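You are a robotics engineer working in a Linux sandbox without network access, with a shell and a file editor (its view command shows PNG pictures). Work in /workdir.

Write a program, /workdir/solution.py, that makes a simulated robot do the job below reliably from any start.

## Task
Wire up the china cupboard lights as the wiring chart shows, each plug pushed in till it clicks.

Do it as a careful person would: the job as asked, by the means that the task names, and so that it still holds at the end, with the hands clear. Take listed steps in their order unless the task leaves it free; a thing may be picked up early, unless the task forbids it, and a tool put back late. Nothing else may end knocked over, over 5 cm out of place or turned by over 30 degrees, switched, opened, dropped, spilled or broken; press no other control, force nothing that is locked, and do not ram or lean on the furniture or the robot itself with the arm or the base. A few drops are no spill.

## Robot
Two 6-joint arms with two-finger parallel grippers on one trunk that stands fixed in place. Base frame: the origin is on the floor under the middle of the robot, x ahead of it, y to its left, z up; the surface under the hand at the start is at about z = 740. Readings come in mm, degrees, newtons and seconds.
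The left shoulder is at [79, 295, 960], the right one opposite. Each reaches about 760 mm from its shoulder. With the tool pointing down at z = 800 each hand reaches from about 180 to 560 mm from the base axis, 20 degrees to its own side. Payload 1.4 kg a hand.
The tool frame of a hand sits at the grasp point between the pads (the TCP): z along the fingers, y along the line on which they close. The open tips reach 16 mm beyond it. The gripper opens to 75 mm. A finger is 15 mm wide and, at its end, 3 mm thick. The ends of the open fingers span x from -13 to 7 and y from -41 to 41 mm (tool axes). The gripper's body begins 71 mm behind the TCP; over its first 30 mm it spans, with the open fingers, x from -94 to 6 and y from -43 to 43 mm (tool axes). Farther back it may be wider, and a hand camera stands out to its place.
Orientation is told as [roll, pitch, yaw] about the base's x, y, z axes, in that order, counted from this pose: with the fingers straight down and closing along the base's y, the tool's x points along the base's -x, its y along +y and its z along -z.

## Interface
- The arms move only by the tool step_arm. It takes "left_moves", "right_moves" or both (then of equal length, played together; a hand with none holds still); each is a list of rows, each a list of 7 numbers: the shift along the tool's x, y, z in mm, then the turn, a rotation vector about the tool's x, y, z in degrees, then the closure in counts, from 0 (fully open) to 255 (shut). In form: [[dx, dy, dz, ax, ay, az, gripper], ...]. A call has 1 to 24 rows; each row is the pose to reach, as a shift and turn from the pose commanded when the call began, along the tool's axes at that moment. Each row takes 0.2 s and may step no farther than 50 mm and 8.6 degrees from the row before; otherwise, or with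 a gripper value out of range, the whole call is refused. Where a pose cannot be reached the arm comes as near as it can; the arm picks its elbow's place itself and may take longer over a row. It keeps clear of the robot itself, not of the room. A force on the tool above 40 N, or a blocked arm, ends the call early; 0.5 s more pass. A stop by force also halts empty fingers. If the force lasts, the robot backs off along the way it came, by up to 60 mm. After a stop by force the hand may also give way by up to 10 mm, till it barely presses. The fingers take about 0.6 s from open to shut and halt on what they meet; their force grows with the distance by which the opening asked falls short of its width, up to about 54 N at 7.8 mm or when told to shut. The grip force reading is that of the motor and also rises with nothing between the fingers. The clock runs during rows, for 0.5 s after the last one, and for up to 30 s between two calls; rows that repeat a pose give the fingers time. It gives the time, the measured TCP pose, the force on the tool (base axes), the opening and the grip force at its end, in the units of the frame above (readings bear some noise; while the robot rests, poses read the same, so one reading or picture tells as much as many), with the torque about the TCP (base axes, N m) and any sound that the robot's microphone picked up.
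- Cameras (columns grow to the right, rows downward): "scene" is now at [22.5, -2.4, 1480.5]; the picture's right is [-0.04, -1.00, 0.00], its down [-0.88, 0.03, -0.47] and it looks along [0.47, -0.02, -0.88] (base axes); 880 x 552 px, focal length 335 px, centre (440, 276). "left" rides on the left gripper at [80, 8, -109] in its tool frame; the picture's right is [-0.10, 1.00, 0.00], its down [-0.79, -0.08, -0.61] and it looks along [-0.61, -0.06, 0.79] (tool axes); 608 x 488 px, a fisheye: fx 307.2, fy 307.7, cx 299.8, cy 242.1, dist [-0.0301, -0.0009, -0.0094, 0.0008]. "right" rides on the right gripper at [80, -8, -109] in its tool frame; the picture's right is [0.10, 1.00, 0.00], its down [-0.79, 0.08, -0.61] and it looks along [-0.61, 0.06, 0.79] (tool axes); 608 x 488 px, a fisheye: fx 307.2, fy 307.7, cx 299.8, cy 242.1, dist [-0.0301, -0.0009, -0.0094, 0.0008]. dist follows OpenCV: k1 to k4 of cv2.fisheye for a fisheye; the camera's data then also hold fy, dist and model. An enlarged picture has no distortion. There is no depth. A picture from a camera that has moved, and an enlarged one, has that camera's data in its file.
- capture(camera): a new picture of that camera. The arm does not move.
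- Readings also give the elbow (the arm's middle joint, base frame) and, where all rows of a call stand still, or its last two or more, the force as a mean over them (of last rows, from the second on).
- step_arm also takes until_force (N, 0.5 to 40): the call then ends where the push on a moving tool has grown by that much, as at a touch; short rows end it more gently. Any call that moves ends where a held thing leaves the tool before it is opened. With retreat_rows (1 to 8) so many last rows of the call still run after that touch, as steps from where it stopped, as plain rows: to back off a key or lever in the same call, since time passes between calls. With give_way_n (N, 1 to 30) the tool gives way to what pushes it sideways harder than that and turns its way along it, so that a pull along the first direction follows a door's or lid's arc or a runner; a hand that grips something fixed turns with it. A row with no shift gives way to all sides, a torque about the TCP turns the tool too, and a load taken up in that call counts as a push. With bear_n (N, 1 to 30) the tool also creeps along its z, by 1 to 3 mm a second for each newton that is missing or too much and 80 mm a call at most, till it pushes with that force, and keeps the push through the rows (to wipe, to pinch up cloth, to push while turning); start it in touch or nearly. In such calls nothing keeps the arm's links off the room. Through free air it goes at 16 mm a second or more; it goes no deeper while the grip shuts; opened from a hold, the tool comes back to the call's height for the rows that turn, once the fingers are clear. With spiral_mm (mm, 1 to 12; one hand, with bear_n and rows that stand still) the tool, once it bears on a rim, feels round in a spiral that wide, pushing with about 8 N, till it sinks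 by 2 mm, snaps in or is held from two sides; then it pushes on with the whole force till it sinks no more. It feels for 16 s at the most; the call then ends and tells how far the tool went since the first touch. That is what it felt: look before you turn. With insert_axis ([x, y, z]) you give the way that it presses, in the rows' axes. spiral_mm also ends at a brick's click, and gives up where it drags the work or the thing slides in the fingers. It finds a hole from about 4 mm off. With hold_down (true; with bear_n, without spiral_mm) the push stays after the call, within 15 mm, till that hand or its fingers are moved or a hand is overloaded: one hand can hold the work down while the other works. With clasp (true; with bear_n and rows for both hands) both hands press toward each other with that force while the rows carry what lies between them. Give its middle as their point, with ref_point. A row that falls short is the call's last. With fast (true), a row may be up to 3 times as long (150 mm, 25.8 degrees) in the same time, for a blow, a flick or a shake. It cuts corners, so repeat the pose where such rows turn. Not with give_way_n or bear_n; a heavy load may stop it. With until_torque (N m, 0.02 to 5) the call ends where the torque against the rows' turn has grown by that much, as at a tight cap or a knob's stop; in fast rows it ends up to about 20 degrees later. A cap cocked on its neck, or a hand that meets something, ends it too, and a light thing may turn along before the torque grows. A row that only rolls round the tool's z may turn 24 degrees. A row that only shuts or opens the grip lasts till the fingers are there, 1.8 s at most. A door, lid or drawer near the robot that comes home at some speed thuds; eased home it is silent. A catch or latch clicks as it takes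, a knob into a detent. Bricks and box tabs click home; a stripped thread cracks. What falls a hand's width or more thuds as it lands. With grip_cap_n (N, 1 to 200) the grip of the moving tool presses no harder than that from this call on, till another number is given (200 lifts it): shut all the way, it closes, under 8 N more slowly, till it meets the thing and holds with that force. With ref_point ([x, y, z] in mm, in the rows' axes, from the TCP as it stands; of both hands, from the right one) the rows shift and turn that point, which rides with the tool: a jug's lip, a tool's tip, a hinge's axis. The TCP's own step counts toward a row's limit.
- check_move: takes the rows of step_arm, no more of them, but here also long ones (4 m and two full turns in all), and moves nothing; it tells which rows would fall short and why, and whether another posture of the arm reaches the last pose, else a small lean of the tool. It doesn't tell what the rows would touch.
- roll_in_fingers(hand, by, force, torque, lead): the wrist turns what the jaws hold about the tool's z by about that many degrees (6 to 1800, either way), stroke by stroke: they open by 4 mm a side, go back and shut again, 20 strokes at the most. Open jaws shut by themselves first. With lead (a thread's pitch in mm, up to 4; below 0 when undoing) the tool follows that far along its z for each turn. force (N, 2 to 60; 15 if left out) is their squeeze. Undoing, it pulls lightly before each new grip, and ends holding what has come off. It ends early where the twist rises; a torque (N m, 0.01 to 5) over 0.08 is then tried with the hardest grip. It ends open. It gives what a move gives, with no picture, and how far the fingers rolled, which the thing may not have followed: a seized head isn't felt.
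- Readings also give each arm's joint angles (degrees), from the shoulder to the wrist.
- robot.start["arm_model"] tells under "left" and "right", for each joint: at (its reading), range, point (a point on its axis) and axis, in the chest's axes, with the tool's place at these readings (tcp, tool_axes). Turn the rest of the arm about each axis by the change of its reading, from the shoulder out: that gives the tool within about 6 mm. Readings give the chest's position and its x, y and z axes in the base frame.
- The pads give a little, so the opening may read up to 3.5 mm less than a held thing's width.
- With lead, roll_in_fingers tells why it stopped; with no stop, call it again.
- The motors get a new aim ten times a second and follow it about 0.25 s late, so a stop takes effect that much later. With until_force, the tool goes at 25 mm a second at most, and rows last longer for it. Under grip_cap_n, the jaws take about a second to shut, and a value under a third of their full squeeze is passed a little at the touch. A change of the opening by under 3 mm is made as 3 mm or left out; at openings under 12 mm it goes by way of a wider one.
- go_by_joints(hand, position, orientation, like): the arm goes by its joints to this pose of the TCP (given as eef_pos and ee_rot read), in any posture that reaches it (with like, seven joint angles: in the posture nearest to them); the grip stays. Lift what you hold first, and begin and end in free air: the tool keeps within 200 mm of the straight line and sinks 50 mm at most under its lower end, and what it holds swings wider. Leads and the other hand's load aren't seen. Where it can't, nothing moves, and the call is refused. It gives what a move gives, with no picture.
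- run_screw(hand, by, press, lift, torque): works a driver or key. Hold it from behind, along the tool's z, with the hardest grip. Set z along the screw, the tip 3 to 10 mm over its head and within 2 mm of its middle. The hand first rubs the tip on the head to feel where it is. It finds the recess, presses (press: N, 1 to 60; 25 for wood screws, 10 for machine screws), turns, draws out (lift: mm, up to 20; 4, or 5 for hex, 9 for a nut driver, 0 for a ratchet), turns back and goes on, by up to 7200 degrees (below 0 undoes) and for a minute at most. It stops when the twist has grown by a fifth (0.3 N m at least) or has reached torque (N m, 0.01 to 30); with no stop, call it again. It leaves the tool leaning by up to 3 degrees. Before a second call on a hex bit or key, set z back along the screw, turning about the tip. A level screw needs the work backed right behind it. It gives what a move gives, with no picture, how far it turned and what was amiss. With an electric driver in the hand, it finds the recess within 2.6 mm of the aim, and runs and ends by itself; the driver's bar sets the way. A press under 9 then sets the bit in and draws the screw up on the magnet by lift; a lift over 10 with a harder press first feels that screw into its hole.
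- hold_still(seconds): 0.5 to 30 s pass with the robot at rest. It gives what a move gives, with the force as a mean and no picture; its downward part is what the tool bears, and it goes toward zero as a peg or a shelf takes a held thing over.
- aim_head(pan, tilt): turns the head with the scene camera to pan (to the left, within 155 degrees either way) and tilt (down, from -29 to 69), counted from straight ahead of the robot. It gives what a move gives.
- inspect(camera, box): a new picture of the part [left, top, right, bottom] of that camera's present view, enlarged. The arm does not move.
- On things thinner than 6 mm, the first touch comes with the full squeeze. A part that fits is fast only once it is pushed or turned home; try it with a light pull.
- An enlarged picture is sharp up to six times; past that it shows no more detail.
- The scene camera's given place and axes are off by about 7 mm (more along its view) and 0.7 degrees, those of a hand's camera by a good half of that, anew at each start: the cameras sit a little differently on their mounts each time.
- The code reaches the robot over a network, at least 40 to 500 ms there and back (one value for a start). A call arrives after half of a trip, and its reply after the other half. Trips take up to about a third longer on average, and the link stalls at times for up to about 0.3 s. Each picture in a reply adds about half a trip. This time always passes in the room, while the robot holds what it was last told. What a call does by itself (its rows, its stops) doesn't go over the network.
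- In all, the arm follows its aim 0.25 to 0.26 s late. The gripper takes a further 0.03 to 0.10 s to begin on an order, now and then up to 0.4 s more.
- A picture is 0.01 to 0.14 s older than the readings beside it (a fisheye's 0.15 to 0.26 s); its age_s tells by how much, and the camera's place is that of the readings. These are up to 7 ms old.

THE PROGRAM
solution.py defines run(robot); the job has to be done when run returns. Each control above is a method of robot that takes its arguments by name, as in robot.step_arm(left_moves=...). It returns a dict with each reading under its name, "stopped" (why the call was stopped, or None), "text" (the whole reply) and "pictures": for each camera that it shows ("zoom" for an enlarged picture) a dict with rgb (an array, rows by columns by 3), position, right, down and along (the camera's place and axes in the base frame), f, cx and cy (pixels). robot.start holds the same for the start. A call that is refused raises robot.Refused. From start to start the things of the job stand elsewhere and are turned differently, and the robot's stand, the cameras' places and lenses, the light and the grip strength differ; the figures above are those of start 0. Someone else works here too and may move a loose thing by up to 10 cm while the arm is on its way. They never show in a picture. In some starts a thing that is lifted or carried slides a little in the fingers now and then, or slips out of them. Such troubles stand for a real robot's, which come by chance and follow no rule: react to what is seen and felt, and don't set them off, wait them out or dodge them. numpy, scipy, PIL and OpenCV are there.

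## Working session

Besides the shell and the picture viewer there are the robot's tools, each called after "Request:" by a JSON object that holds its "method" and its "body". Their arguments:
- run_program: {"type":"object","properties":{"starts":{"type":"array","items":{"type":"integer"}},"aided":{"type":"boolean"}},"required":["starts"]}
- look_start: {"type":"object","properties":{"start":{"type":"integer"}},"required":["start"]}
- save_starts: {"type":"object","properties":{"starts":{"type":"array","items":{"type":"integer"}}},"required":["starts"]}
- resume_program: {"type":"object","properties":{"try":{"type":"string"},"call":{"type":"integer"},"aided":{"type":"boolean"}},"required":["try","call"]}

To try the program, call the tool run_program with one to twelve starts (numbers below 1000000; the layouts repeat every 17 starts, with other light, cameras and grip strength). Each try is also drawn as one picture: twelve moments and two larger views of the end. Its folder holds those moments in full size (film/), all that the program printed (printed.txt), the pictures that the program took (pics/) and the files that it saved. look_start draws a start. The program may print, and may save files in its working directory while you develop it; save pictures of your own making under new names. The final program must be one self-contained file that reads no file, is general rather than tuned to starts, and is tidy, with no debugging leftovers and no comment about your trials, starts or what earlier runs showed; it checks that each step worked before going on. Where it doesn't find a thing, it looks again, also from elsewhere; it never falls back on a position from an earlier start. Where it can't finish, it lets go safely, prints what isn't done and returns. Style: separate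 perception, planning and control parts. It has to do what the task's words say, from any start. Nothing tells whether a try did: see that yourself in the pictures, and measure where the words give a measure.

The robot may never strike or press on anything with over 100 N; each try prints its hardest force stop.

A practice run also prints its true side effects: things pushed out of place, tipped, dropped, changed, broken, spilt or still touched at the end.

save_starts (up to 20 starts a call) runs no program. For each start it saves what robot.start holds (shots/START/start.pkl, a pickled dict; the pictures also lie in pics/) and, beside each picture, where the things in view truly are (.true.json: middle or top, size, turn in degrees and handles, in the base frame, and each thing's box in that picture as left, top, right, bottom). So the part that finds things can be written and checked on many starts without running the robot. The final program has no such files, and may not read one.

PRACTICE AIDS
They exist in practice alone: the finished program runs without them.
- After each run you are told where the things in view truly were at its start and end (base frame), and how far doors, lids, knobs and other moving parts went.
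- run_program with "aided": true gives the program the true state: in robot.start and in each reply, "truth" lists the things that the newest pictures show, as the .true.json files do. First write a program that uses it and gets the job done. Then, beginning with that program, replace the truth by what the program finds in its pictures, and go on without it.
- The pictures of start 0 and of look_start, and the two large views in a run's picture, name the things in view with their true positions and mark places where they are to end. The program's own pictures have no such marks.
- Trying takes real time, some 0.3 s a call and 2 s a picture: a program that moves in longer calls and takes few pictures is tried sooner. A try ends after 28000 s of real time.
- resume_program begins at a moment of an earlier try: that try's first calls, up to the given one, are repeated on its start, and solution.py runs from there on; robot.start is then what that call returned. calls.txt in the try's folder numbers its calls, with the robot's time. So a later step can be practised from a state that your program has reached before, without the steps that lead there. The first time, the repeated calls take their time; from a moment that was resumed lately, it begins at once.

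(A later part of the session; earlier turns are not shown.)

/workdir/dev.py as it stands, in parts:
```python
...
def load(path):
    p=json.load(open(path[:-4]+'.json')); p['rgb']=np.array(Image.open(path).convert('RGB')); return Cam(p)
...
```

```bash
cd /workdir; cat parts/a_head.py parts/b_geom.py parts/c_row.py
```

```text
"""Wire up the china cupboard lights: five leads, ten plugs, each pushed home.

Lengths are in mm, angles in degrees, forces in N.  Most work is done in the row frame: its origin
is on the table under the middle of the splitter's front, x points into the units, y left, z up.
"""
import itertools
from collections import namedtuple
from dataclasses import dataclass, field
from functools import lru_cache

import cv2
import numpy as np
from PIL import Image, ImageDraw, ImageFont
from scipy import ndimage
from scipy.spatial.transform import Rotation

# ======================================================================================
# The parts and the wiring chart
# ======================================================================================

Unit = namedtuple("Unit", "middle width ink name sockets")
UNITS = {
    "supply": Unit(425.0, 120.0, +1, "POWER SUPPLY", {"OUT": -25.0}),
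    "dimmer": Unit(285.0, 100.0, -1, "DIMMER", {"IN": 25.0, "OUT": -25.0}),
    "light A": Unit(160.0, 80.0, -1, "LIGHT", {"A": 0.0}),
    "splitter": Unit(0.0, 170.0, +1, "SPLITTER", {"IN": 60.0, "A": 20.0, "B": -20.0, "C": -60.0}),
    "light B": Unit(-170.0, 80.0, -1, "LIGHT", {"B": 0.0}),
    "light C": Unit(-300.0, 80.0, -1, "LIGHT", {"C": 0.0}),
}
UNIT_HEIGHT, UNIT_DEPTH, FRONT_X = 70.0, 75.0, 0.45
SOCKET_Z, SOCKET_RADIUS, SOCKET_RIM_RADIUS = 38.0, 3.3, 3.9

# Lettering on the fronts: width, height, and its middle's shift to the left and height over the table.
LETTERING = {
    "POWER SUPPLY": (92.0, 8.9, -0.4, 8.4), "DIMMER": (58.0, 10.7, 0.6, 8.35), "LIGHT": (42.0, 10.7, -0.6, 8.4),
    "SPLITTER": (68.0, 10.7, 0.25, 8.45), "IN": (17.4, 14.0, 0.3, 57.5), "OUT": (31.0, 10.9, -0.25, 57.6),
    "A": (13.5, 14.0, 0.2, 57.3), "B": (12.5, 14.0, -0.05, 57.6), "C": (13.0, 14.2, 0.05, 57.55),
}
SOCKETS = {(unit, label): np.array([0.0, u.middle + offset, SOCKET_Z])
           for unit, u in UNITS.items() for label, offset in u.sockets.items()}

PLUG_RADIUS, PLUG_LENGTH, PLUG_CHAMFER = 6.45, 26.0, 0.6
PIN_RADIUS, PIN_LENGTH = 2.7, 9.5
SLEEVE_RADII, SLEEVE_LENGTH = (4.0, 2.9), 10.0
CORD_RADIUS, CORD_LENGTH = 2.0, 345.0
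COLOURS = ("red", "blue", "white")


# ======================================================================================
# Geometry
# ======================================================================================

X, Y, Z = np.eye(3)
FINGERS_DOWN = np.diag([-1.0, 1.0, -1.0])


def unit(v):
    return v / (np.linalg.norm(v, axis=-1, keepdims=True) + 1e-12)


def turn(vector):
    """Rotation matrix of a rotation vector in degrees."""
    return Rotation.from_rotvec(vector, degrees=True).as_matrix()


def turn_vector(matrix):
    return Rotation.from_matrix(matrix).as_rotvec(degrees=True)


def tool_rotation(roll, pitch, yaw):
    return Rotation.from_euler("xyz", [roll, pitch, yaw], degrees=True).as_matrix() @ FINGERS_DOWN


def heading(yaw):
    return np.array([np.cos(np.radians(yaw)), np.sin(np.radians(yaw)), 0.0])


def yaw_of(direction):
    return float(np.degrees(np.arctan2(direction[1], direction[0])))


def wrap(angle):
    return (angle + 180.0) % 360.0 - 180.0


class Pose:
    """A rigid transform: the place p and the axes R of one frame in another."""

    def __init__(self, p, R):
        self.p, self.R = np.array(p, float), np.array(R, float)

    def __call__(self, points):
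        return np.asarray(points, float) @ self.R.T + self.p

    def __matmul__(self, other):
        return Pose(self(other.p), self.R @ other.R)

    def inverse(self):
        return Pose(-self.R.T @ self.p, self.R.T)

    def shifted(self, shift):
        return Pose(self.p + shift, self.R)

    def turned(self, vector, pivot):
        R = turn(vector)
        return Pose(pivot + R @ (self.p - pivot), R @ self.R)


class Picture:
    """An image with its lens; points and rays are in the camera's own axes."""

    def __init__(self, data):
        self.rgb = np.asarray(data["rgb"], np.float32)
        u, _, v = np.linalg.svd(np.array([data["right"], data["down"], data["along"]], float).T)
        self.stated_pose = Pose(data["position"], u @ v)
        self.focal = np.array([data["f"], data.get("fy", data["f"])], float)
        self.centre = np.array([data["cx"], data["cy"]], float) - 0.5
        self.size = np.array(self.rgb.shape[1::-1])
        self.fisheye = np.array(data["dist"], float) if data.get("model") == "fisheye" else None

    def _stretch(self, angle):
        return np.polyval([*self.fisheye[::-1], 1.0], angle ** 2)

    def pixels(self, points):
        points = np.asarray(points, float)
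        if self.fisheye is None:
            flat = points[..., :2] / np.maximum(points[..., 2:], 1e-3)
        else:
            angle = np.arctan2(np.linalg.norm(points[..., :2], axis=-1), points[..., 2])
            flat = unit(points[..., :2]) * (angle * self._stretch(np.minimum(angle, 1.3)))[..., None]
        return flat * self.focal + self.centre

    def rays(self, pixels):
        flat = (np.asarray(pixels, float) - self.centre) / self.focal
        if self.fisheye is None:
            return unit(np.concatenate([flat, np.ones_like(flat[..., :1])], -1))
        angle = radius = np.linalg.norm(flat, axis=-1, keepdims=True)
        for _ in range(6):
            angle = radius / self._stretch(angle)
        return np.concatenate([unit(flat) * np.sin(angle), np.cos(angle)], -1)

    def shows(self, pixels, margin=2.0):
        inside = np.all((pixels >= margin) & (pixels <= self.size - 1 - margin), axis=-1)
        if self.fisheye is not None:
            inside &= np.linalg.norm((pixels - self.centre) / self.focal, axis=-1) < 1.0
        return inside

    def sample(self, pixels, image=None):
        """Values at an array of pixel places shaped rows x columns x 2."""
        pixels = np.clip(pixels, -1e4, 1e4).astype(np.float32)
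        return cv2.remap(self.rgb if image is None else image, pixels[..., 0], pixels[..., 1],
                         cv2.INTER_LINEAR, borderMode=cv2.BORDER_REPLICATE)


# ======================================================================================
# Perception: where a camera is, from the labels and sockets on the units' fronts
# ======================================================================================

Landmark = namedtuple("Landmark", "text place size ink")
Sighting = namedtuple("Sighting", "landmark ray noise score")


def list_landmarks():
    marks = []
    for name, u in UNITS.items():
        for text, offset in [(u.name, 0.0), *u.sockets.items()]:
            width, height, shift, z = LETTERING[text]
            marks.append(Landmark(text, (FRONT_X, u.middle + offset + shift, z), (width, height), u.ink))
        for label in u.sockets:
            shape, ink = ("ring", +1) if name == "supply" else ("hole", -1)
            marks.append(Landmark(shape, tuple(SOCKETS[name, label]), (2 * SOCKET_RIM_RADIUS,) * 2, ink))
    return marks


LANDMARKS = list_landmarks()


@lru_cache(maxsize=None)
def landmark_drawing(text, size, ink, scale):
    """How a landmark looks from straight ahead, at scale mm a pixel, with a plain margin round it."""
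    fine = scale / 4
    half = [4 * int(np.ceil((s / 2 + 2.0) / scale)) for s in size]
    if text in ("hole", "ring"):
        rows, columns = np.mgrid[-half[1]:half[1], -half[0]:half[0]] + 0.5
        radius = np.hypot(rows, columns) * fine
        canvas = radius < SOCKET_RADIUS if text == "hole" else (radius > SOCKET_RADIUS) & (radius < SOCKET_RIM_RADIUS)
    else:
        font, x = ImageFont.load_default(100), 20.0
        sheet = Image.new("L", (130 * len(text) + 40, 160))
        for letter in text:
            ImageDraw.Draw(sheet).text((x, 20), letter, font=font, fill=255, stroke_width=3)
            x += font.getlength(letter) + 2
        inked = [round(s / fine / 2) for s in size]
        word = np.asarray(sheet.crop(sheet.getbbox()).resize([2 * n for n in inked], Image.BOX)) / 255.0
        canvas = np.pad(word, [(half[1] - inked[1],) * 2, (half[0] - inked[0],) * 2])
    small = cv2.resize(canvas.astype(np.float32), None, fx=0.25, fy=0.25, interpolation=cv2.INTER_AREA)
    return ink * cv2.GaussianBlur(small, (0, 0), 0.8)


def peaks(response, count, least):
    """The highest local maxima inside a response map, as (score, column, row) to a part of a pixel."""
    top = (response == ndimage.maximum_filter(response, 7)) & (response > least)
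    top[[0, -1]] = top[:, [0, -1]] = False
    found = []
    for row, column in sorted(np.argwhere(top), key=lambda at: -response[tuple(at)])[:count]:
        place = []
        for a, b, c in (response[row, column - 1:column + 2], response[row - 1:row + 2, column]):
            place.append(0.5 * (a - c) / min(a - 2 * b + c, -1e-6))
        found.append((float(response[row, column]), column + place[0], row + place[1]))
    return found


def sight_landmark(picture, hidden, camera, mark, reach, count):
    """Matches of one landmark within reach (sideways, up and down) of where this camera pose puts it."""
    to_camera = camera.inverse()
    middle = to_camera(mark.place)
    distance = np.linalg.norm(middle)
    if middle[2] < 0.3 * distance or -camera.p[0] < 0.3 * distance:
        return []
    if not picture.shows(picture.pixels(middle), -max(reach) * picture.focal[0] / distance):
        return []
    grain = distance / picture.focal[0]
    scale = 1.0 if max(reach) > 12 else 0.5 if grain > 0.25 else 0.25
    drawing = landmark_drawing(mark.text, mark.size, mark.ink, scale)
    extra = np.ceil(np.array(reach) / scale).astype(int)
    height, width = drawing.shape[0] + 2 * extra[1], drawing.shape[1] + 2 * extra[0]
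    rows, columns = np.mgrid[:height, :width] - np.array([height - 1, width - 1])[:, None, None] / 2
    pixels = picture.pixels(to_camera(mark.place - scale * (columns[..., None] * Y + rows[..., None] * Z)))
    grey = picture.sample(pixels).mean(axis=2)
    grey = cv2.GaussianBlur(grey, (0, 0), 0.6)
    seen = picture.shows(pixels)
    if hidden is not None:
        seen &= picture.sample(pixels, hidden) < 0.1
    if seen.sum() < 0.3 * drawing.size:
        return []
    share, mask = 1.0, None
    if max(reach) <= 3:
        mask = ndimage.minimum_filter(seen, 2 * extra[::-1] + 1)[extra[1]:-extra[1], extra[0]:-extra[0]]
        share = (np.abs(drawing) * mask).sum() / np.abs(drawing).sum()
        if share < 0.45:
            return []
        mask = mask.astype(np.float32)
    else:
        grey[~seen] = np.median(grey[seen])
    response = np.nan_to_num(cv2.matchTemplate(grey, drawing, cv2.TM_CCOEFF_NORMED, mask=mask), posinf=0, neginf=0)
    found = []
    for score, column, row in peaks(response, count, 0.5):
        place = mark.place - scale * ((column - extra[0]) * Y + (row - extra[1]) * Z)
        blur = np.hypot(0.13 * grain, 0.07) * (1 + 6 * max(0.0, 0.8 - score)) * (1 + 8 * (1 - share))
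        found.append(Sighting(mark, unit(to_camera(place)), (blur + 0.06 * min(max(reach), 25)) / distance, score))
    return found


def sighting_equations(sightings, camera, pivot):
    """Residuals (n x 2) and their Jacobians (n x 2 x 6) for a shift and a turn of the camera about the pivot."""
    places = np.array([s.landmark.place for s in sightings])
    rays = np.array([s.ray for s in sightings])
    noise = np.array([s.noise for s in sightings])[:, None]

    def residuals(pose):
        expected = unit(pose.inverse()(places))
        return 2 * (rays[:, :2] / (1 + rays[:, 2:]) - expected[:, :2] / (1 + expected[:, 2:])) / noise

    here = residuals(camera)
    steps = [camera.turned(step[3:], pivot).shifted(step[:3]) for step in 0.01 * np.eye(6)]
    return here, np.stack([(here - residuals(pose)) / 0.01 for pose in steps], axis=-1)


def agreeing_sightings(sightings, camera, pivot, offset, spread):
    """The largest set of sightings that one camera pose explains, grown from each of the best in turn."""
    residual, jacobian = sighting_equations(sightings, camera, pivot)
    marks = np.array([LANDMARKS.index(s.landmark) for s in sightings])
    worth = np.array([(s.score - 0.4) * (1.0 if len(s.landmark.text) == 1 or s.landmark.text.islower() else 1.5)
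                      for s in sightings])
    best, best_worth = [], 0.0
    for seed in np.argsort(-worth)[:25]:
        step, cover, chosen, total = -offset, np.diag(spread ** 2), [], 0.0
        free = np.ones(len(sightings), bool)
        while free.any():
            miss = residual - jacobian @ step
            inverse = np.linalg.inv(jacobian @ cover @ jacobian.transpose(0, 2, 1) + np.eye(2))
            distance = np.einsum("ni,nij,nj->n", miss, inverse, miss)
            free &= distance < 14
            gain = np.where(free, worth - 0.015 * distance, -1.0)
            k = np.argmax(gain + 0.03 * np.log(np.linalg.det(inverse)) * free - 9 * ~free) if chosen else seed
            if not free[k]:
                break
            blend = cover @ jacobian[k].T @ inverse[k]
            step, cover = step + blend @ miss[k], cover - blend @ jacobian[k] @ cover
            chosen.append(sightings[k])
            total += gain[k]
            free &= marks != marks[k]
        if total > best_worth:
            best, best_worth = chosen, total
    return best


def locate_camera(pictures, guess, pivot, spread, reach, masks=None, taken=()):
    """Pose in the row frame of the camera that took these pictures from one place.

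    spread: how far the guess may be off, as a shift and a turn about the pivot.  masks: what hides the
    row in each picture.  taken: sockets with a plug in them.  Gives (pose, covariance, sightings) or None.
    """
    spread = np.array(spread, float)
    covered = [tuple(SOCKETS[s]) for s in taken]
    marks = [m for m in LANDMARKS if m.place not in covered]
    camera, offset = guess, np.zeros(6)
    for window, count in ((reach, 4), ((8, 8), 2), ((2.5, 2.5), 1), ((1.2, 1.2), 1)):
        sightings = [s for picture, hidden in zip(pictures, masks or [None] * len(pictures)) for m in marks
                     for s in sight_landmark(picture, hidden, camera, m, window, count)]
        if sightings and count > 1:
            sightings = agreeing_sightings(sightings, camera, pivot + offset[:3], offset, spread)
        if len(sightings) < 3:
            return None
        for _ in range(6):
            residual, jacobian = sighting_equations(sightings, camera, pivot + offset[:3])
            weight = 1 / (1 + (residual ** 2).sum(axis=1) / 6)
            normal = np.einsum("n,nij,nik->jk", weight, jacobian, jacobian) + np.diag(spread ** -2.0)
            offset = offset + np.linalg.solve(normal, np.einsum("n,nij,ni->j", weight, jacobian, residual)
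                                              - offset / spread ** 2)
            camera = guess.turned(offset[3:], pivot).shifted(offset[:3])
    good = [s for s, w in zip(sightings, weight) if w > 0.35]
    if len({s.landmark for s in good}) < 4:
        return None
    return camera, np.linalg.inv(normal), good
```

```bash
cd /workdir; cat parts/d_table.py parts/e_hand.py kin.py lib.py
```

```text
# ======================================================================================
# Perception: plugs and cords on the table
# ======================================================================================

@dataclass
class LoosePlug:
    colour: str
    middle: np.ndarray
    yaw: float
    score: float

    @property
    def tail(self):
        return self.middle - (PLUG_LENGTH / 2 + SLEEVE_LENGTH) * heading(self.yaw)


def behind_units(points):
    """Which of these points lie in or behind a unit."""
    beside = np.min([np.abs(points[..., 1] - u.middle) - u.width / 2 for u in UNITS.values()], axis=0)
    return (points[..., 0] > 12) | ((points[..., 0] > -1.5) & (beside < 12))


class TopView:
    """The table as seen from straight above, at the height of a lying plug's axis, 1 mm a pixel."""

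    def __init__(self, pictures, camera, low, high, masks=None):
        self.camera, self.corner = camera, np.array(low, float)
        xs, ys = np.mgrid[low[0]:high[0], low[1]:high[1]]
        points = np.stack([xs, ys, np.full(xs.shape, PLUG_RADIUS)], -1)
        self.rgb, depth = np.zeros(points.shape, np.float32), np.zeros(xs.shape)
        for picture, hidden in zip(pictures, masks or [None] * len(pictures)):
            pixels = picture.pixels(camera.inverse()(points))
            inside = np.minimum(pixels, picture.size - pixels).min(axis=-1) * picture.shows(pixels)
            if hidden is not None:
                inside *= picture.sample(pixels, hidden) < 0.1
            better = inside > depth
            self.rgb[better], depth[better] = picture.sample(pixels)[better], inside[better]
        on_table = points + (points - camera.p) * (PLUG_RADIUS / max(camera.p[2] - PLUG_RADIUS, 1.0))
        self.seen = (depth > 0) & ~behind_units(on_table)
        self._classify()

    def _classify(self):
        """Tell the table top and the three colours of lead apart, by how each pixel differs from the table."""
        logs = np.log(cv2.GaussianBlur(self.rgb, (0, 0), 0.6) + 6)
        blueness, greenness = logs[..., 2] - logs[..., 0], logs[..., 1] - (logs[..., 0] + logs[..., 2]) / 2
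        bluish = self.seen & (blueness > 0.1)
        sample = bluish if bluish.sum() > 0.1 * self.seen.sum() else self.seen
        if not sample.any():
            sample = ~sample
        blueness, greenness = blueness - np.median(blueness[sample]), greenness - np.median(greenness[sample])
        plain = self.seen & (np.abs(blueness) < 0.13) & (np.abs(greenness) < 0.06)
        weight = cv2.GaussianBlur(plain.astype(np.float32), (0, 0), 12) + 1e-3
        level = cv2.GaussianBlur(logs[..., 0] * plain, (0, 0), 12) + 1e-3 * np.median(logs[..., 0][sample])
        lighter = logs[..., 0] - level / weight

        def above(value, start, full):
            return np.clip((value - start) / (full - start), 0, 1)

        neutral = above(blueness, -0.95, -0.8) * above(greenness, -0.16, -0.1)
        self.masks = {"red": above(-greenness, 0.14, 0.3) * above(-blueness, 0.5, 0.9),
                      "blue": above(blueness, 0.25, 0.65),
                      "white": above(lighter, 0.1, 0.4) * above(-blueness, 0.1, 0.25) * neutral}
        self.masks = {colour: (mask * self.seen).astype(np.float32) for colour, mask in self.masks.items()}
        self.pins = (above(-lighter, 0.0, 0.3) * above(-blueness, 0.08, 0.25) * self.seen).astype(np.float32)
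        self.plain = plain

    def at(self, image, points):
        """Values of a map at points of the table; nought outside it."""
        places = np.moveaxis(np.asarray(points)[..., :2] - self.corner, -1, 0)
        return ndimage.map_coordinates(image, places, order=1, output=np.float32)

    def plugs(self, colour):
        """The plugs of a colour, best first: thick spots of it that have a plug's outline."""
        mask = self.masks[colour]
        thick = cv2.filter2D(mask, -1, disc(5.5) / disc(5.5).sum(), borderType=cv2.BORDER_CONSTANT)
        found = []
        while thick.max() > 0.7 and len(found) < 40:
            spot = np.unravel_index(np.argmax(thick), thick.shape)
            plug = self._fit_plug(colour, np.array([*(spot + self.corner), PLUG_RADIUS]))
            found.append(plug)
            cv2.circle(thick, (int(spot[1]), int(spot[0])), 9, 0, -1)
        kept = []
        for plug in sorted(found, key=lambda p: -p.score):
            if plug.score > 0.5 and all(np.linalg.norm(plug.middle - k.middle) > 10 and not
                                        (abs(np.cross(heading(k.yaw), plug.middle - k.middle)[2]) < 7
                                         and np.linalg.norm(plug.middle - k.middle) < 27) for k in kept):
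                kept.append(plug)
        return kept

    def _fit_plug(self, colour, spot):
        half, reach = 46, 13
        slant = tuple(np.round((spot - self.camera.p)[:2] / (self.camera.p[2] - PLUG_RADIUS), 1))
        offsets = np.moveaxis(np.mgrid[-half:half + 1, -half:half + 1], 0, -1)
        colour_patch, pin_patch, seen = (self.at(image, spot[:2] + offsets) for image in
                                         (self.masks[colour], self.pins, self.seen.astype(np.float32)))
        colour_patch += 0.35 * (1 - seen)

        def best_at(yaw):
            body, pin = plug_drawing(yaw % 360, slant, half - reach)
            response = (cv2.matchTemplate(colour_patch, body, cv2.TM_CCORR)
                        + cv2.matchTemplate(pin_patch, pin, cv2.TM_CCORR))
            score, column, row = (peaks(response, 1, 0.0) or [(0.0, reach, reach)])[0]
            return score, yaw, row, column

        coarse = max(best_at(yaw) for yaw in range(0, 360, 12))
        score, yaw, row, column = max(best_at(coarse[1] + change) for change in range(-8, 9, 2))
        return LoosePlug(colour, spot + [row - reach, column - reach, 0.0], wrap(yaw), score)


def disc(radius):
    n = int(radius)
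    return (np.hypot(*np.mgrid[-n:n + 1, -n:n + 1]) <= radius).astype(np.float32)


@lru_cache(maxsize=4000)
def plug_drawing(yaw, slant, half):
    """Weights that answer to a lying plug's colour and to its pin in a top view taken along this slant."""
    axis = heading(yaw)
    angles = np.linspace(0, 2 * np.pi, 24, endpoint=False)[:, None]
    ring = np.cos(angles) * np.cross(Z, axis) + np.sin(angles) * Z

    def solid(*circles):
        points = np.vstack([along * axis + radius * ring for along, radius in circles])
        flat = (points[:, :2] + points[:, 2:] * np.array(slant) + half + 0.5) * 4 - 0.5
        canvas = np.zeros((8 * half + 4,) * 2, np.uint8)
        cv2.fillConvexPoly(canvas, cv2.convexHull(np.round(flat[:, ::-1]).astype(np.int32)), 1)
        return cv2.resize(canvas.astype(np.float32), None, fx=0.25, fy=0.25, interpolation=cv2.INTER_AREA)

    end = PLUG_LENGTH / 2
    body = solid((-end, PLUG_RADIUS), (end, PLUG_RADIUS))
    sleeve = np.maximum(solid((-end, SLEEVE_RADII[0]), (-end - SLEEVE_LENGTH, SLEEVE_RADII[1])) - body, 0)
    cord = solid((-end, CORD_RADIUS + 2), (-end - SLEEVE_LENGTH - 12, CORD_RADIUS + 2))
    pin = np.maximum(solid((end, PIN_RADIUS), (end + PIN_LENGTH - 1, PIN_RADIUS)) - body, 0)
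    around = cv2.dilate(np.maximum(body + sleeve, pin), disc(4.5).astype(np.uint8)) - np.maximum(body + sleeve, cord)
    around = np.maximum(around, 0)
    weights = 0.8 * body / body.sum() + 0.2 * sleeve / max(sleeve.sum(), 10) - 0.9 * around / around.sum()
    return weights.astype(np.float32), (0.12 * pin / max(pin.sum(), 15)).astype(np.float32)


# ======================================================================================
# Perception: the hand's own fingers, and the plug between them
# ======================================================================================

FINGERTIP = np.array([6.5, 1.7, 17.5])
FINGER_PARTS = (
    [(x, y, 18) for x in (7, -6) for y in (0, 4.5)] + [(10, 0, -10), (8, 10, -6), (-22, 0, -3), (-20, 6, -3)],
    [(10, 0, -10), (8, 10, -6), (-22, 0, -3), (14, 0, -66), (12, 28, -57), (12, 28, -70), (-60, 0, -47), (-84, 20, -58)],
)
PALM = [(x, y, z) for x, z in ((14, -66), (14, -110), (-95, -58), (-95, -110)) for y in (-58, 58)]


def hand_mask(picture, mount, opening):
    """Where the hand hides the room in its own camera's picture; mount is the camera's pose on the tool."""
    mask = np.zeros(picture.rgb.shape[:2], np.uint8)
    parts = [(np.array(part) + [0, opening / 2 - 0.4, 0]) * [1, side, 1] for part in FINGER_PARTS for side in (-1, 1)]
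    for corners in parts + [np.array(PALM, float)]:
        steps = np.linspace(0, 1, 7)[:, None]
        points = np.vstack([a + steps * (b - a) for a, b in itertools.combinations(corners, 2)])
        points = mount.inverse()(points)
        pixels = picture.pixels(points[points[:, 2] > 10])
        cv2.fillConvexPoly(mask, cv2.convexHull(np.round(pixels).astype(np.int32)), 1)
    return mask.astype(np.float32)


def find_fingertips(picture, mount, opening):
    """The camera's true pose on the tool, from where it sees the two dark fingertips; None if it does not."""
    brightness = cv2.GaussianBlur(picture.rgb.max(axis=2), (0, 0), 1.0)
    tips = np.array([(FINGERTIP + [0, opening / 2, 0]) * [1, side, 1] for side in (-1, 1)])
    rays = []
    for tip in tips:
        u, v = np.round(picture.pixels(mount.inverse()(tip))).astype(int)
        n = int(0.075 * picture.focal[0])
        left, top = max(u - n, 0), max(v - n, 0)
        window = brightness[top:v + 2 * n, left:u + n]
        dark, light = np.percentile(window, 3), np.median(window)
        labels, _ = ndimage.label(window < (dark + light) / 2)
        finger = labels == np.argmax(np.bincount(labels[-1], minlength=2)[1:]) + 1
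        rows, columns = np.nonzero(finger)
        if light < 1.6 * dark or len(rows) < 30 or rows.min() == 0:
            return None
        end = rows <= rows.min() + 0.004 * picture.focal[0]
        if np.ptp(columns[end]) > 0.04 * picture.focal[0]:
            return None
        rays.append(mount.R @ picture.rays([left + columns[end].mean(), top + rows.min() - 0.5]))
    across = [np.eye(3) - np.outer(ray, ray) for ray in rays]
    place = np.linalg.solve(sum(across), sum(a @ tip for a, tip in zip(across, tips)))
    return Pose(place, mount.R) if np.linalg.norm(place - mount.p) < 12 else None


PlugFit = namedtuple("PlugFit", "middle axis support")


def plug_outline(middle, axis):
    """Points on the outline of a plug's body seen from behind, in camera axes, and points just outside them."""
    aside = -middle - axis * (-middle @ axis)
    towards = unit(aside)
    graze = np.degrees(np.arccos(min(0.9, PLUG_RADIUS / np.linalg.norm(aside))))
    end = PLUG_LENGTH / 2 - PLUG_CHAMFER
    spots = [(end, angle) for angle in np.linspace(-78, 78, 26)]
    spots += [(-end, side * angle) for side in (-1, 1) for angle in np.linspace(88, 138, 10)]
    spots += [(along, side * graze) for side in (-1, 1) for along in np.linspace(-end + 1, end - 1, 6)]
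    along, angle = np.array(spots).T[..., None]
    radial = np.cos(np.radians(angle)) * towards + np.sin(np.radians(angle)) * np.cross(axis, towards)
    points = middle + along * axis + PLUG_RADIUS * radial
    tangent = np.where(np.abs(along) == end, np.cross(axis, radial), axis)
    outward = unit(np.cross(tangent, points))
    return points, points + 0.1 * outward * np.sign((outward * radial).sum(axis=1, keepdims=True))


class PlugOutlines:
    """Fits the outline of a plug to the edges in a hand camera's picture.

    A plug's state is its middle and the rise and yaw of its axis, in the frame that the camera's pose is in.
    """

    def __init__(self, picture, camera):
        self.picture, self.to_camera = picture, camera.inverse()
        self.smooth = cv2.GaussianBlur(np.log(picture.rgb + 25), (0, 0), 1.3)

    def outline(self, state):
        axis = turn(state[4] * Z) @ turn(-state[3] * Y) @ X
        points, outside = plug_outline(self.to_camera(state[:3]), self.to_camera.R @ axis)
        pixels = self.picture.pixels(points)
        return pixels, unit(self.picture.pixels(outside) - pixels), axis

    def search(self, states, sideways, upways):
        """The best few of these states, each also shifted across the view by up to so many pixels."""
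        gx, gy = (cv2.Sobel(self.smooth, -1, *order) / 8 for order in ((1, 0), (0, 1)))
        maps = []
        for angle in np.arange(12) * np.pi / 12:
            across, along = (np.linalg.norm(c * gx + s * gy, axis=2) for c, s in
                             ((np.cos(angle), np.sin(angle)), (-np.sin(angle), np.cos(angle))))
            strength = np.maximum(across - along, 0)
            ridge = np.maximum(strength - 0.7 * cv2.blur(strength, (11, 11)), 0)
            spread = cv2.GaussianBlur(cv2.dilate(ridge / (ridge + 0.012), np.ones((3, 3))), (0, 0), 1.2)
            maps.append(np.pad(spread[::2, ::2], 1))
        maps = np.array(maps)
        shifts = np.array(list(itertools.product(range(-sideways // 2, sideways // 2 + 1),
                                                 range(-upways // 2, upways // 2 + 1))))
        found = []
        for state in states:
            pixels, normals, _ = self.outline(state)
            bins = np.round(np.arctan2(normals[:, 1], normals[:, 0]) * 12 / np.pi).astype(int) % 12
            at = np.clip(np.round(pixels / 2).astype(int) + 1 + shifts[:, None], 0, np.array(maps.shape[:0:-1]) - 1)
            scores = maps[bins, at[..., 1], at[..., 0]].mean(axis=1)
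            middle = self.to_camera(state[:3])
            moved = self.picture.rays(self.picture.pixels(middle) + 2 * shifts[scores.argmax()]) * np.linalg.norm(middle)
            tilt = np.degrees(np.cross(unit(middle), unit(moved))) @ self.to_camera.R
            found.append((scores.max(), np.r_[self.to_camera.inverse()(moved), state[3] - tilt[1], state[4]]))
        return [state for _, state in sorted(found, key=lambda f: -f[0])[:4]]

    def refine(self, state, expected, spread):
        """Pull the outline on to the nearest edges, held near the expected state by its spread."""
        for reach in (9, 6, 4, 3, 3):
            pixels, normals, axis = self.outline(state)
            steps = np.arange(-reach - 1, reach + 1.1, 0.5)
            profile = self.picture.sample(pixels[:, None] + steps[:, None] * normals[:, None], self.smooth)
            slope = np.linalg.norm(profile[:, 2:] - profile[:, :-2], axis=2)
            best = np.clip(np.argmax(slope * (1 - 0.4 * (steps[1:-1] / reach) ** 2), axis=1), 1, slope.shape[1] - 2)
            a, b, c = (slope[np.arange(len(best)), best + k] for k in (-1, 0, 1))
            miss = steps[1:-1][best] + np.clip(0.25 * (a - c) / np.minimum(a - 2 * b + c, -1e-9), -0.5, 0.5)
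            trust = b ** 2 / (b ** 2 + 0.018 ** 2) * self.picture.shows(pixels) * (np.abs(miss) < reach)
            jacobian = np.stack([((self.outline(state + step)[0] - pixels) * normals).sum(axis=1) / 0.02
                                 for step in 0.02 * np.eye(5)], axis=1)
            change = np.zeros(5)
            for _ in range(5):
                weight = trust / (1 + ((miss - jacobian @ change) / max(1.3, reach / 3)) ** 2)
                change = np.linalg.solve(jacobian.T @ (weight[:, None] * jacobian) + np.diag(spread ** -2.0),
                                         jacobian.T @ (weight * miss) + (expected - state) / spread ** 2)
            state = state + change
        return PlugFit(state[:3], self.outline(state)[2], float(weight.mean()))

from dev import *
from scipy.optimize import least_squares
class Kin:
    def __init__(s,m):
        s.idx=[i for i in range(7) if np.any(m['axis'][i])]
        s.at=np.array(m['at'])[s.idx]; s.rng=np.array(m['range'])[s.idx]
        s.pt=np.array(m['point'])[s.idx]+[0,0,960]; s.ax=np.array(m['axis'])[s.idx]; s.ax/=np.linalg.norm(s.ax,axis=1)[:,None]
        s.tcp=np.array(m['tcp'])+[0,0,960]; s.R=np.array(m['tool_axes']).T
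    def fk(s,q):
        R=np.eye(3);t=np.zeros(3);J=[]
        for a,p,d in zip(s.ax,s.pt,np.radians(q-s.at)):
            J.append((R@a,R@p+t))
            r=Rot.from_rotvec(a*d).as_matrix()
            t=t+R@(p-r@p);R=R@r
        P=R@s.tcp+t
        return P,R@s.R,np.array([np.r_[np.cross(a,P-p),a*150] for a,p in J]).T
    def ik(s,P,R,q=None):
        q=(s.at if q is None else q).copy()
        for i in range(60):
            p,r,J=s.fk(q)
            e=np.r_[P-p,150*Rot.from_matrix(R@r.T).as_rotvec()]
            if np.linalg.norm(e)<0.3: break
            d=np.degrees(np.linalg.solve(J.T@J+100*np.eye(6),J.T@e))
            q=np.clip(q+d*min(1,15/np.abs(d).max()),s.rng[:,0]+2,s.rng[:,1]-2)
        return q,np.linalg.norm(e)
if __name__=='__main__':
    d=pickle.load(open('shots/0/start.pkl','rb'))
    K=Kin(d['arm_model']['left'])
    for pitch,yaw,z in [(-30,0,790),(-30,0,758),(-30,45,758),(-30,-45,758),(-30,90,758),(-30,-90,758),(-30,-135,758),(0,0,758)]:
        print(pitch,yaw,z)
        for x in range(620,239,-40):
            print(x,''.join('#' if K.ik(np.array([x,y,z]),rot([0,pitch,yaw]))[1]<1 else '.' for y in range(600,-321,-40)))
    print('y from 600 to -320')
import glob,json,os,pickle
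for f in sorted(glob.glob('/workdir/parts/[a-y]_*.py')): exec(compile(open(f).read(),f,'exec'))
np.set_printoptions(precision=2,suppress=True,linewidth=170)
def P(path):
    d=json.load(open(path[:-4]+'.json')); d['rgb']=np.array(Image.open(path).convert('RGB')); return Picture(d)
def save(a,f='tmp/a.png'): Image.fromarray(np.clip(a,0,255).astype(np.uint8)).save(f)
```

```bash
cd /workdir; cat solution.py dev.py t_fit.py mont.py; ls runs/006_start4 runs/006_start4/pics; cat runs/006_start4/printed.txt | head -50
```

```text
import numpy as np, pickle, time
from scipy.spatial.transform import Rotation as Rot
R0=np.diag([-1.,1,-1])
def rot(rpy): return Rot.from_euler('xyz',rpy,degrees=True).as_matrix()@R0
class Arm:
    def __init__(s,robot,side):
        s.robot,s.side=robot,side; s.read(robot.start); s.cp,s.cR=s.p,s.R; s.grip=0
    def read(s,r):
        s.r=r; s.p=np.array(r[s.side+'_eef_pos']); s.R=rot(r[s.side+'_ee_rot']); s.F=np.array(r[s.side+'_contact_force'])
    def go(s,p,R=None,step=30,grip=None,hold=0,tag='',**kw):
        R=s.cR if R is None else R
        if grip is not None: s.grip=grip
        d=s.cR.T@(np.array(p)-s.cp); w=Rot.from_matrix(s.cR.T@R).as_rotvec(degrees=True)
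        n=int(max(1,np.ceil(np.linalg.norm(d)/step),np.ceil(np.linalg.norm(w)/6)))
        rows=[[*map(float,d*k/n),*map(float,w*k/n),s.grip] for k in list(range(1,n+1))+[n]*hold]
        r=s.robot.step_arm(**{s.side+'_moves':rows},**kw); s.read(r)
        s.cp,s.cR=np.array(p,float),R
        print(tag,'cmd',np.round(s.cp,1),'err',np.round(s.p-s.cp,1),np.round(Rot.from_matrix(s.R@s.cR.T).as_rotvec(degrees=True),1),'F',s.F,'w',r[s.side+'_gripper_width'],r[s.side+'_finger_force'],r['stopped'] or '',[l for l in r['text'].split('\n') if 'sound' in l or 'hear' in l] or '')
        if r['stopped']: s.cp,s.cR=s.p,s.R
        return r
def run(robot):
    A=Arm(robot,'left')
    def pics():
        robot.capture(camera='left'); r=robot.inspect(camera='left',box=[235,190,345,300])
        print([ (t['centre'],t['yaw'],t['tilt']) for t in r['truth'] if t['name']=='white plug' and abs(t['centre'][1]-A.p[1])<25])
    yaw=9
    R=rot([0,-30,yaw]); f=np.array([np.cos(np.radians(yaw)),np.sin(np.radians(yaw)),0])
    P=np.array([381,273,746.5])-f*8
    A.go(P+[0,0,60]-f*10,R,grip=130); pics()
    A.go(P+[0,0,25],R); pics()
    for z in range(20,3,-2): A.go(P+[0,0,z],tag='down')
    pics()
    A.go(P+[0,0,9]); A.go(A.cp,grip=255,hold=5,tag='shut'); pics()
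    A.go(A.cp+[0,0,45],step=10); pics()
    A.go([440,73,800],rot([0,-30,0]),step=20); pics()
    A.go([465,73,790],step=10); pics()
    for ax in (1,2,0):
        for d in (1,1,1,1,-1,-1,-1,-1,-1,-1,1,1):
            v=np.zeros(3); v[ax]=d; A.go(A.cp+v,tag='fine%d'%ax)
    pics()
    robot.capture(camera='scene')
import numpy as np, cv2, pickle, json
from scipy.spatial.transform import Rotation as Rot
from PIL import Image
R0=np.diag([-1.,1,-1])
def rot(rpy): return Rot.from_euler('xyz',rpy,degrees=True).as_matrix()@R0
class Cam:
    def __init__(s,p):
        s.rgb=p.get('rgb'); s.p=np.array(p['position'],float)
        R=np.array([p['right'],p['down'],p['along']],float).T
        u,_,v=np.linalg.svd(R); s.R=u@v
        s.f=np.array([p['f'],p.get('fy',p['f'])]); s.c=np.array([p['cx'],p['cy']]); s.k=p.get('dist') if p.get('model')=='fisheye' else None
    def proj(s,P):
        return s.projc((np.asarray(P,float)-s.p)@s.R)
    def projc(s,q):
        if s.k is None: return q[...,:2]/q[...,2:]*s.f+s.c
        r=np.hypot(q[...,0],q[...,1])+1e-12; t=np.arctan2(r,q[...,2]); k=s.k
        d=t*(1+k[0]*t**2+k[1]*t**4+k[2]*t**6+k[3]*t**8)
        return q[...,:2]*(d/r)[...,None]*s.f+s.c
    def rayc(s,uv):
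        m=(np.asarray(uv,float)-s.c)/s.f
        if s.k is None: q=np.concatenate([m,np.ones_like(m[...,:1])],-1)
        else:
            d=np.hypot(m[...,0],m[...,1])+1e-12; t=d.copy(); k=s.k
            for _ in range(10): t=d/(1+k[0]*t**2+k[1]*t**4+k[2]*t**6+k[3]*t**8)
            q=np.concatenate([m*(np.sin(t)/d)[...,None],np.cos(t)[...,None]],-1)
        return q/np.linalg.norm(q,axis=-1,keepdims=True)
    def ray(s,uv): return s.rayc(uv)@s.R.T
    def hit(s,uv,p0,n=(0,0,1)):
        d=s.ray(uv); n=np.array(n,float)
        return s.p+d*(((np.array(p0,float)-s.p)@n)/(d@n))[...,None]
def load(path):
    p=json.load(open(path[:-4]+'.json')); p['rgb']=np.array(Image.open(path).convert('RGB')); return Cam(p)
def warp(cam,o,ex,ey,nx,ny):
    g=np.array(o,float)+np.arange(nx)[None,:,None]*np.array(ex,float)+np.arange(ny)[:,None,None]*np.array(ey,float)
    uv=cam.proj(g).astype(np.float32)
    return cv2.remap(cam.rgb,uv[...,0],uv[...,1],cv2.INTER_CUBIC)
def grid(im,step,lab=None):
    im=im.copy()
    for x in range(0,im.shape[1],step): im[:,x]=im[:,x]*0.6+np.array([0,100,0])
    for y in range(0,im.shape[0],step): im[y]=im[y]*0.6+np.array([0,100,0])
    return im
from lib import *
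import time
row=Pose([535,-90,740],np.eye(3))
d='runs/006_start4/pics/'
st=pickle.load(open('shots/4/start.pkl','rb'))
c='left'
mount=Pose(st[c+'_eef_pos'],tool_rotation(*st[c+'_ee_rot'])).inverse()@Picture(st['pictures'][c]).stated_pose
print(mount.p)
for n in ('002_left','005_left'):
    m=find_fingertips(P(d+n+'.png'),mount,37.0); print(m and m.p)
ims=[]
GR=Pose([0,0,0],tool_rotation(0,-30,0))
for a,b in (('023_left','024_zoom'),('027_left','028_zoom'),('031_left','032_zoom'),('034_left','035_zoom'),('079_left','080_zoom')):
    pics=[P(d+a+'.png'),P(d+b+'.png')]
    g=row.inverse()@pics[0].stated_pose; piv=(g@mount.inverse()).p
    masks=[hand_mask(q,mount,12.9) for q in pics]
    cam,cov,good=locate_camera(pics,g,piv,[8,8,8,4,4,4],(40,35),masks)
    t=time.time()
    o=PlugOutlines(pics[1],GR@mount)
    e=np.array([5,0,-11,0,0.]); ray=unit(e[:3]-(GR@mount).p)
    states=[np.r_[e[:3]+k*ray,r,0] for k in (-8,-4,0,4,8) for r in np.arange(-16,24,1.3)]
    fits=[o.refine(s,e,np.array([10,2,10,15,1.5])) for s in o.search(states,30,100)]
    f=max(fits,key=lambda f:f.support)
    T=cam@(GR@mount).inverse()
    print(a,f.middle,f.axis,[round(x.support,2) for x in fits],'row',T(f.middle)+row.p,np.degrees(T.R@f.axis)[1:],len(good),np.sqrt(np.diag(cov)),round(time.time()-t,2))
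    im=np.clip(pics[1].rgb*1.3+masks[1][...,None]*[30,0,0],0,255).astype(np.uint8).copy()
    pts,_=plug_outline(o.to_camera(f.middle),o.to_camera.R@f.axis)
    for q in pics[1].pixels(pts): cv2.circle(im,tuple(np.round(q).astype(int)),1,(0,255,0),-1)
    ims.append(im[:500,220:560])
save(np.hstack(ims))
import sys
from PIL import Image
def mont(files,out,cols,w=None):
    ims=[Image.open(f).convert('RGB') if isinstance(f,str) else Image.fromarray(f) for f in files]
    if w: ims=[i.resize((w,int(i.height*w/i.width)),Image.LANCZOS) for i in ims]
    W=max(i.width for i in ims);H=max(i.height for i in ims)
    M=Image.new('RGB',(W*cols,H*((len(ims)+cols-1)//cols)))
    for k,i in enumerate(ims): M.paste(i,((k%cols)*W,(k//cols)*H))
    M.save(out)
if __name__=='__main__':
    mont(sys.argv[4:],sys.argv[1],int(sys.argv[2]),int(sys.argv[3]))
runs/006_start4:
calls.txt
film
film.png
pics
printed.txt
solution.py

runs/006_start4/pics:
000_left.json
000_left.png
000_right.json
000_right.png
000_scene.json
000_scene.png
002_left.json
002_left.png
003_zoom.json
003_zoom.png
005_left.json
005_left.png
007_zoom.json
007_zoom.png
019_left.json
019_left.png
020_zoom.json
020_zoom.png
023_left.json
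023_left.png
024_zoom.json
024_zoom.png
027_left.json
027_left.png
028_zoom.json
028_zoom.png
031_left.json
031_left.png
032_zoom.json
032_zoom.png
034_left.json
034_left.png
035_zoom.json
035_zoom.png
079_left.json
079_left.png
080_zoom.json
080_zoom.png
082_scene.json
082_scene.png
 cmd [363.2 270.2 806.5] err [ 2.7 -0.7  1. ] [-0.4 -0.4 -0.1] F [-0.6 -0.4  0.7] w 37.0 0.0  
[([381.0, 273.0, 746.0], -81.0, 90)]
 cmd [373.1 271.7 771.5] err [ 0.5 -2.8  0.6] [-0.4 -0.2 -0.1] F [ 0.3 -0.1  1.4] w 37.0 0.2  
[([381.0, 273.0, 746.0], -81.0, 90)]
down cmd [373.1 271.7 766.5] err [-0.1 -1.7  1.4] [-0.3 -0.1  0.1] F [-0.2  0.   1.2] w 37.0 0.1  
down cmd [373.1 271.7 764.5] err [ 0.4 -2.   0.7] [-0.4 -0.2  0. ] F [-0.1  0.   0.3] w 37.0 0.1  
down cmd [373.1 271.7 762.5] err [ 0.1 -0.2  1.2] [-0.3 -0.2  0.2] F [-0.2 -0.1  1.5] w 37.0 0.1  
down cmd [373.1 271.7 760.5] err [ 0.  -0.6  1.8] [-0.3 -0.2  0.1] F [-0.5  0.1  0.9] w 37.0 0.0  
down cmd [373.1 271.7 758.5] err [ 0.4 -0.1  1.4] [-0.2 -0.1  0.1] F [0.4 0.4 0.8] w 37.0 0.0  
down cmd [373.1 271.7 756.5] err [ 0.4 -0.9  1.2] [-0.2 -0.2  0. ] F [-2.2  0.9  4.3] w 37.0 0.1  
down cmd [373.1 271.7 754.5] err [ 0.5 -0.4  3.2] [-0.3 -0.3  0.1] F [-2.8  0.1  5.9] w 37.0 0.0  
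down cmd [373.1 271.7 752.5] err [ 0.5 -0.5  5.1] [-0.3 -0.3  0.1] F [-3.1 -1.1  6.7] w 37.0 0.0  
down cmd [373.1 271.7 750.5] err [0.4 0.1 6.8] [-0.2 -0.2  0.1] F [-4.5 -1.3 10.6] w 37.0 0.0  
[([381.0, 273.0, 746.0], -81.0, 90)]
 cmd [373.1 271.7 755.5] err [0.4 0.2 2.1] [-0.2 -0.2  0.1] F [-2.6 -1.   5.9] w 37.0 0.0  
shut cmd [373.1 271.7 755.5] err [0.5 0.8 2.2] [-0.1 -0.2  0.2] F [-0.3  0.5  1.2] w 11.3 56.7  
[([381.0, 274.0, 747.0], -80.0, 90)]
 cmd [373.1 271.7 800.5] err [-2.5 -0.1 -2. ] [0.1 0.3 0.1] F [ 1.4 -0.1 -1.6] w 11.3 57.3  
[([377.0, 274.0, 787.0], -80.0, 89)]
 cmd [440.  73. 800.] err [-2.4  1.8  0.3] [-0.2 -0.2 -0.1] F [-2.2  1.6  0. ] w 11.3 57.5  
[([445.0, 79.0, 788.0], -89.0, 90)]
 cmd [465.  73. 790.] err [-1.2  1.6  0.9] [-0.1 -0.4  0.2] F [-2.   0.5 -0.3] w 11.3 57.2  
[([471.0, 77.0, 779.0], -89.0, 90)]
fine1 cmd [465.  74. 790.] err [-1.1  0.6  1.1] [-0.1 -0.4  0.2] F [-1.2  1.2  0. ] w 11.3 57.2  
fine1 cmd [465.  75. 790.] err [-0.4  0.3  1.2] [-0.1 -0.4  0.2] F [-1.1 -0.1  0.1] w 11.3 57.0  
fine1 cmd [465.  76. 790.] err [-0.3 -0.3  1.5] [-0.1 -0.4  0.2] F [ 1.9 -1.7 -0.7] w 11.3 57.7  
fine1 cmd [465.  77. 790.] err [-0.3 -1.   1. ] [ 0.  -0.3  0.3] F [-0.8 -0.6  0.3] w 11.3 57.3  
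fine1 cmd [465.  76. 790.] err [-0.5 -0.6  1. ] [ 0.  -0.3  0.3] F [ 0.5  0.1 -0.3] w 11.3 57.2  
fine1 cmd [465.  75. 790.] err [-0.7  0.   1. ] [ 0.  -0.3  0.2] F [-0.7  0.9  0.5] w 11.3 56.7  
fine1 cmd [465.  74. 790.] err [-1.5  0.1  0.6] [ 0.1 -0.2  0.2] F [-1.5  1.7 -0.3] w 11.3 56.8  
fine1 cmd [465.  73. 790.] err [-0.3  0.9  0.4] [ 0.  -0.3  0.1] F [-0.8  1.3  0.6] w 11.3 57.1  
fine1 cmd [465.  72. 790.] err [-0.2  1.9  0.5] [ 0.  -0.3  0.1] F [-0.9  1.1 -0.1] w 11.3 56.8  
fine1 cmd [465.  71. 790.] err [0.2 1.7 0.3] [ 0.  -0.2  0.2] F [-1.2  1.1 -1.6] w 11.3 56.9  
fine1 cmd [465.  72. 790.] err [-0.5 -0.1 -0.2] [ 0.  -0.2  0. ] F [0.6 1.3 1.1] w 11.3 56.8  
fine1 cmd [465.  73. 790.] err [ 0.3 -0.1  0.2] [ 0.  -0.2  0.2] F [-1.7  0.3  0.5] w 11.3 56.9  
fine2 cmd [465.  73. 791.] err [ 0.3  0.1 -0.6] [ 0.  -0.2  0.2] F [ 0.3 -0.7 -0.4] w 11.3 56.6  
fine2 cmd [465.  73. 792.] err [-0.2 -0.5 -1.7] [ 0.  -0.2  0.1] F [-1.   0.6 -1.5] w 11.3 56.9  
fine2 cmd [465.  73. 793.] err [-0.1  0.7 -3. ] [0.1 0.  0.1] F [-0.1 -0.1 -1.6] w 11.3 56.7  
fine2 cmd [465.  73. 794.] err [-0.3  1.1 -3.7] [0.1 0.  0.2] F [-0.3 -1.  -2. ] w 11.3 57.2  
fine2 cmd [465.  73. 793.] err [-0.3  0.7 -2.7] [0.1 0.  0.1] F [ 0.7 -0.2  0.1] w 11.3 57.2  
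fine2 cmd [465.  73. 792.] err [-0.3  0.6 -1.9] [0.1 0.  0.1] F [-3.4  1.5  1. ] w 11.3 57.1  
fine2 cmd [465.  73. 791.] err [-0.5  0.2 -0.6] [ 0.1 -0.1  0.2] F [-2.8  1.1  0.7] w 11.3 56.9  
fine2 cmd [465.  73. 790.] err [0.2 0.8 0.2] [ 0.1 -0.1  0.3] F [-3.6  1.1  0.1] w 11.3 56.9  
fine2 cmd [465.  73. 789.] err [0.5 0.8 1.5] [ 0.  -0.2  0.2] F [-2.   0.9 -0.3] w 11.3 56.9  
fine2 cmd [465.  73. 788.] err [0.5 0.9 1.2] [ 0.1 -0.1  0.3] F [-1.8  1.6  0.9] w 11.3 57.1  
fine2 cmd [465.  73. 789.] err [0.1 0.  0.6] [ 0.1 -0.1  0.2] F [ 0.1 -0.2  0.3] w 11.3 56.0  
fine2 cmd [465.  73. 790.] err [ 0.1  0.4 -0.3] [0.1 0.  0.1] F [-0.4  0.6 -1.1] w 11.3 57.0  
fine0 cmd [466.  73. 790.] err [-0.9  0.4 -0.3] [0.1 0.  0.1] F [-0.8 -0.3  0.3] w 11.3 56.9  
fine0 cmd [467.  73. 790.] err [-0.7 -0.7  0.5] [ 0.  -0.2  0.1] F [-2.4  1.8 -0.1] w 11.3 57.4  
fine0 cmd [468.  73. 790.] err [-1.2  0.4  0.5] [ 0.1 -0.2  0.3] F [-0.4  0.2 -0.6] w 11.3 56.7  
```

View /workdir/start0/pics/000_scene.png

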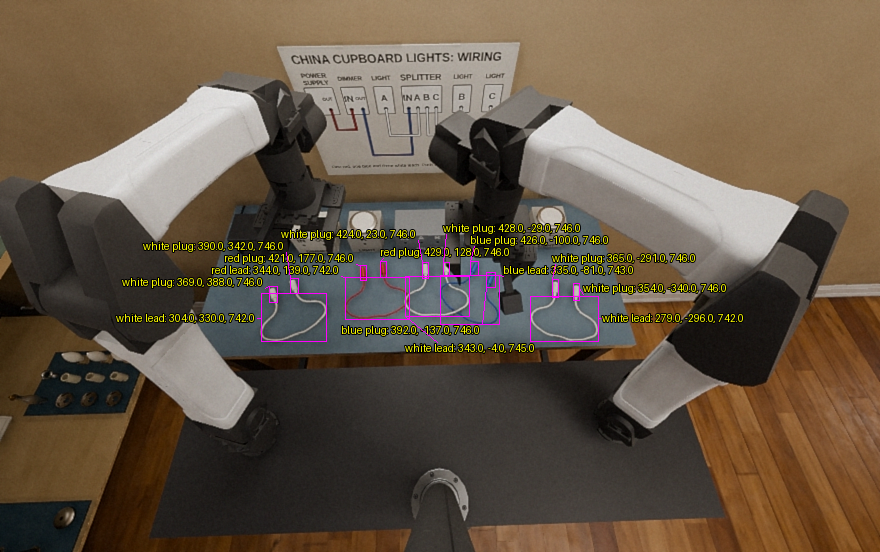

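```bash
cd /workdir; d=runs/006_start4/pics; python mont.py tmp/m.png 3 608 $d/019_left.png $d/027_left.png $d/079_left.png $d/020_zoom.png $d/028_zoom.png $d/080_zoom.png; cat runs/006_start4/calls.txt | tail -8; python -c "
import json
for t in json.load(open('shots/4/pics/000_scene.true.json')): print(t)
" 2>/dev/null || ls shots/4 shots/4/pics
```

```text
62 66.3 s step_arm
63 67.4 s step_arm
64 68.5 s step_arm
65 69.5 s step_arm
66 70.6 s step_arm
67 71.0 s capture
68 71.6 s inspect
69 72.2 s capture
time_s
things
```

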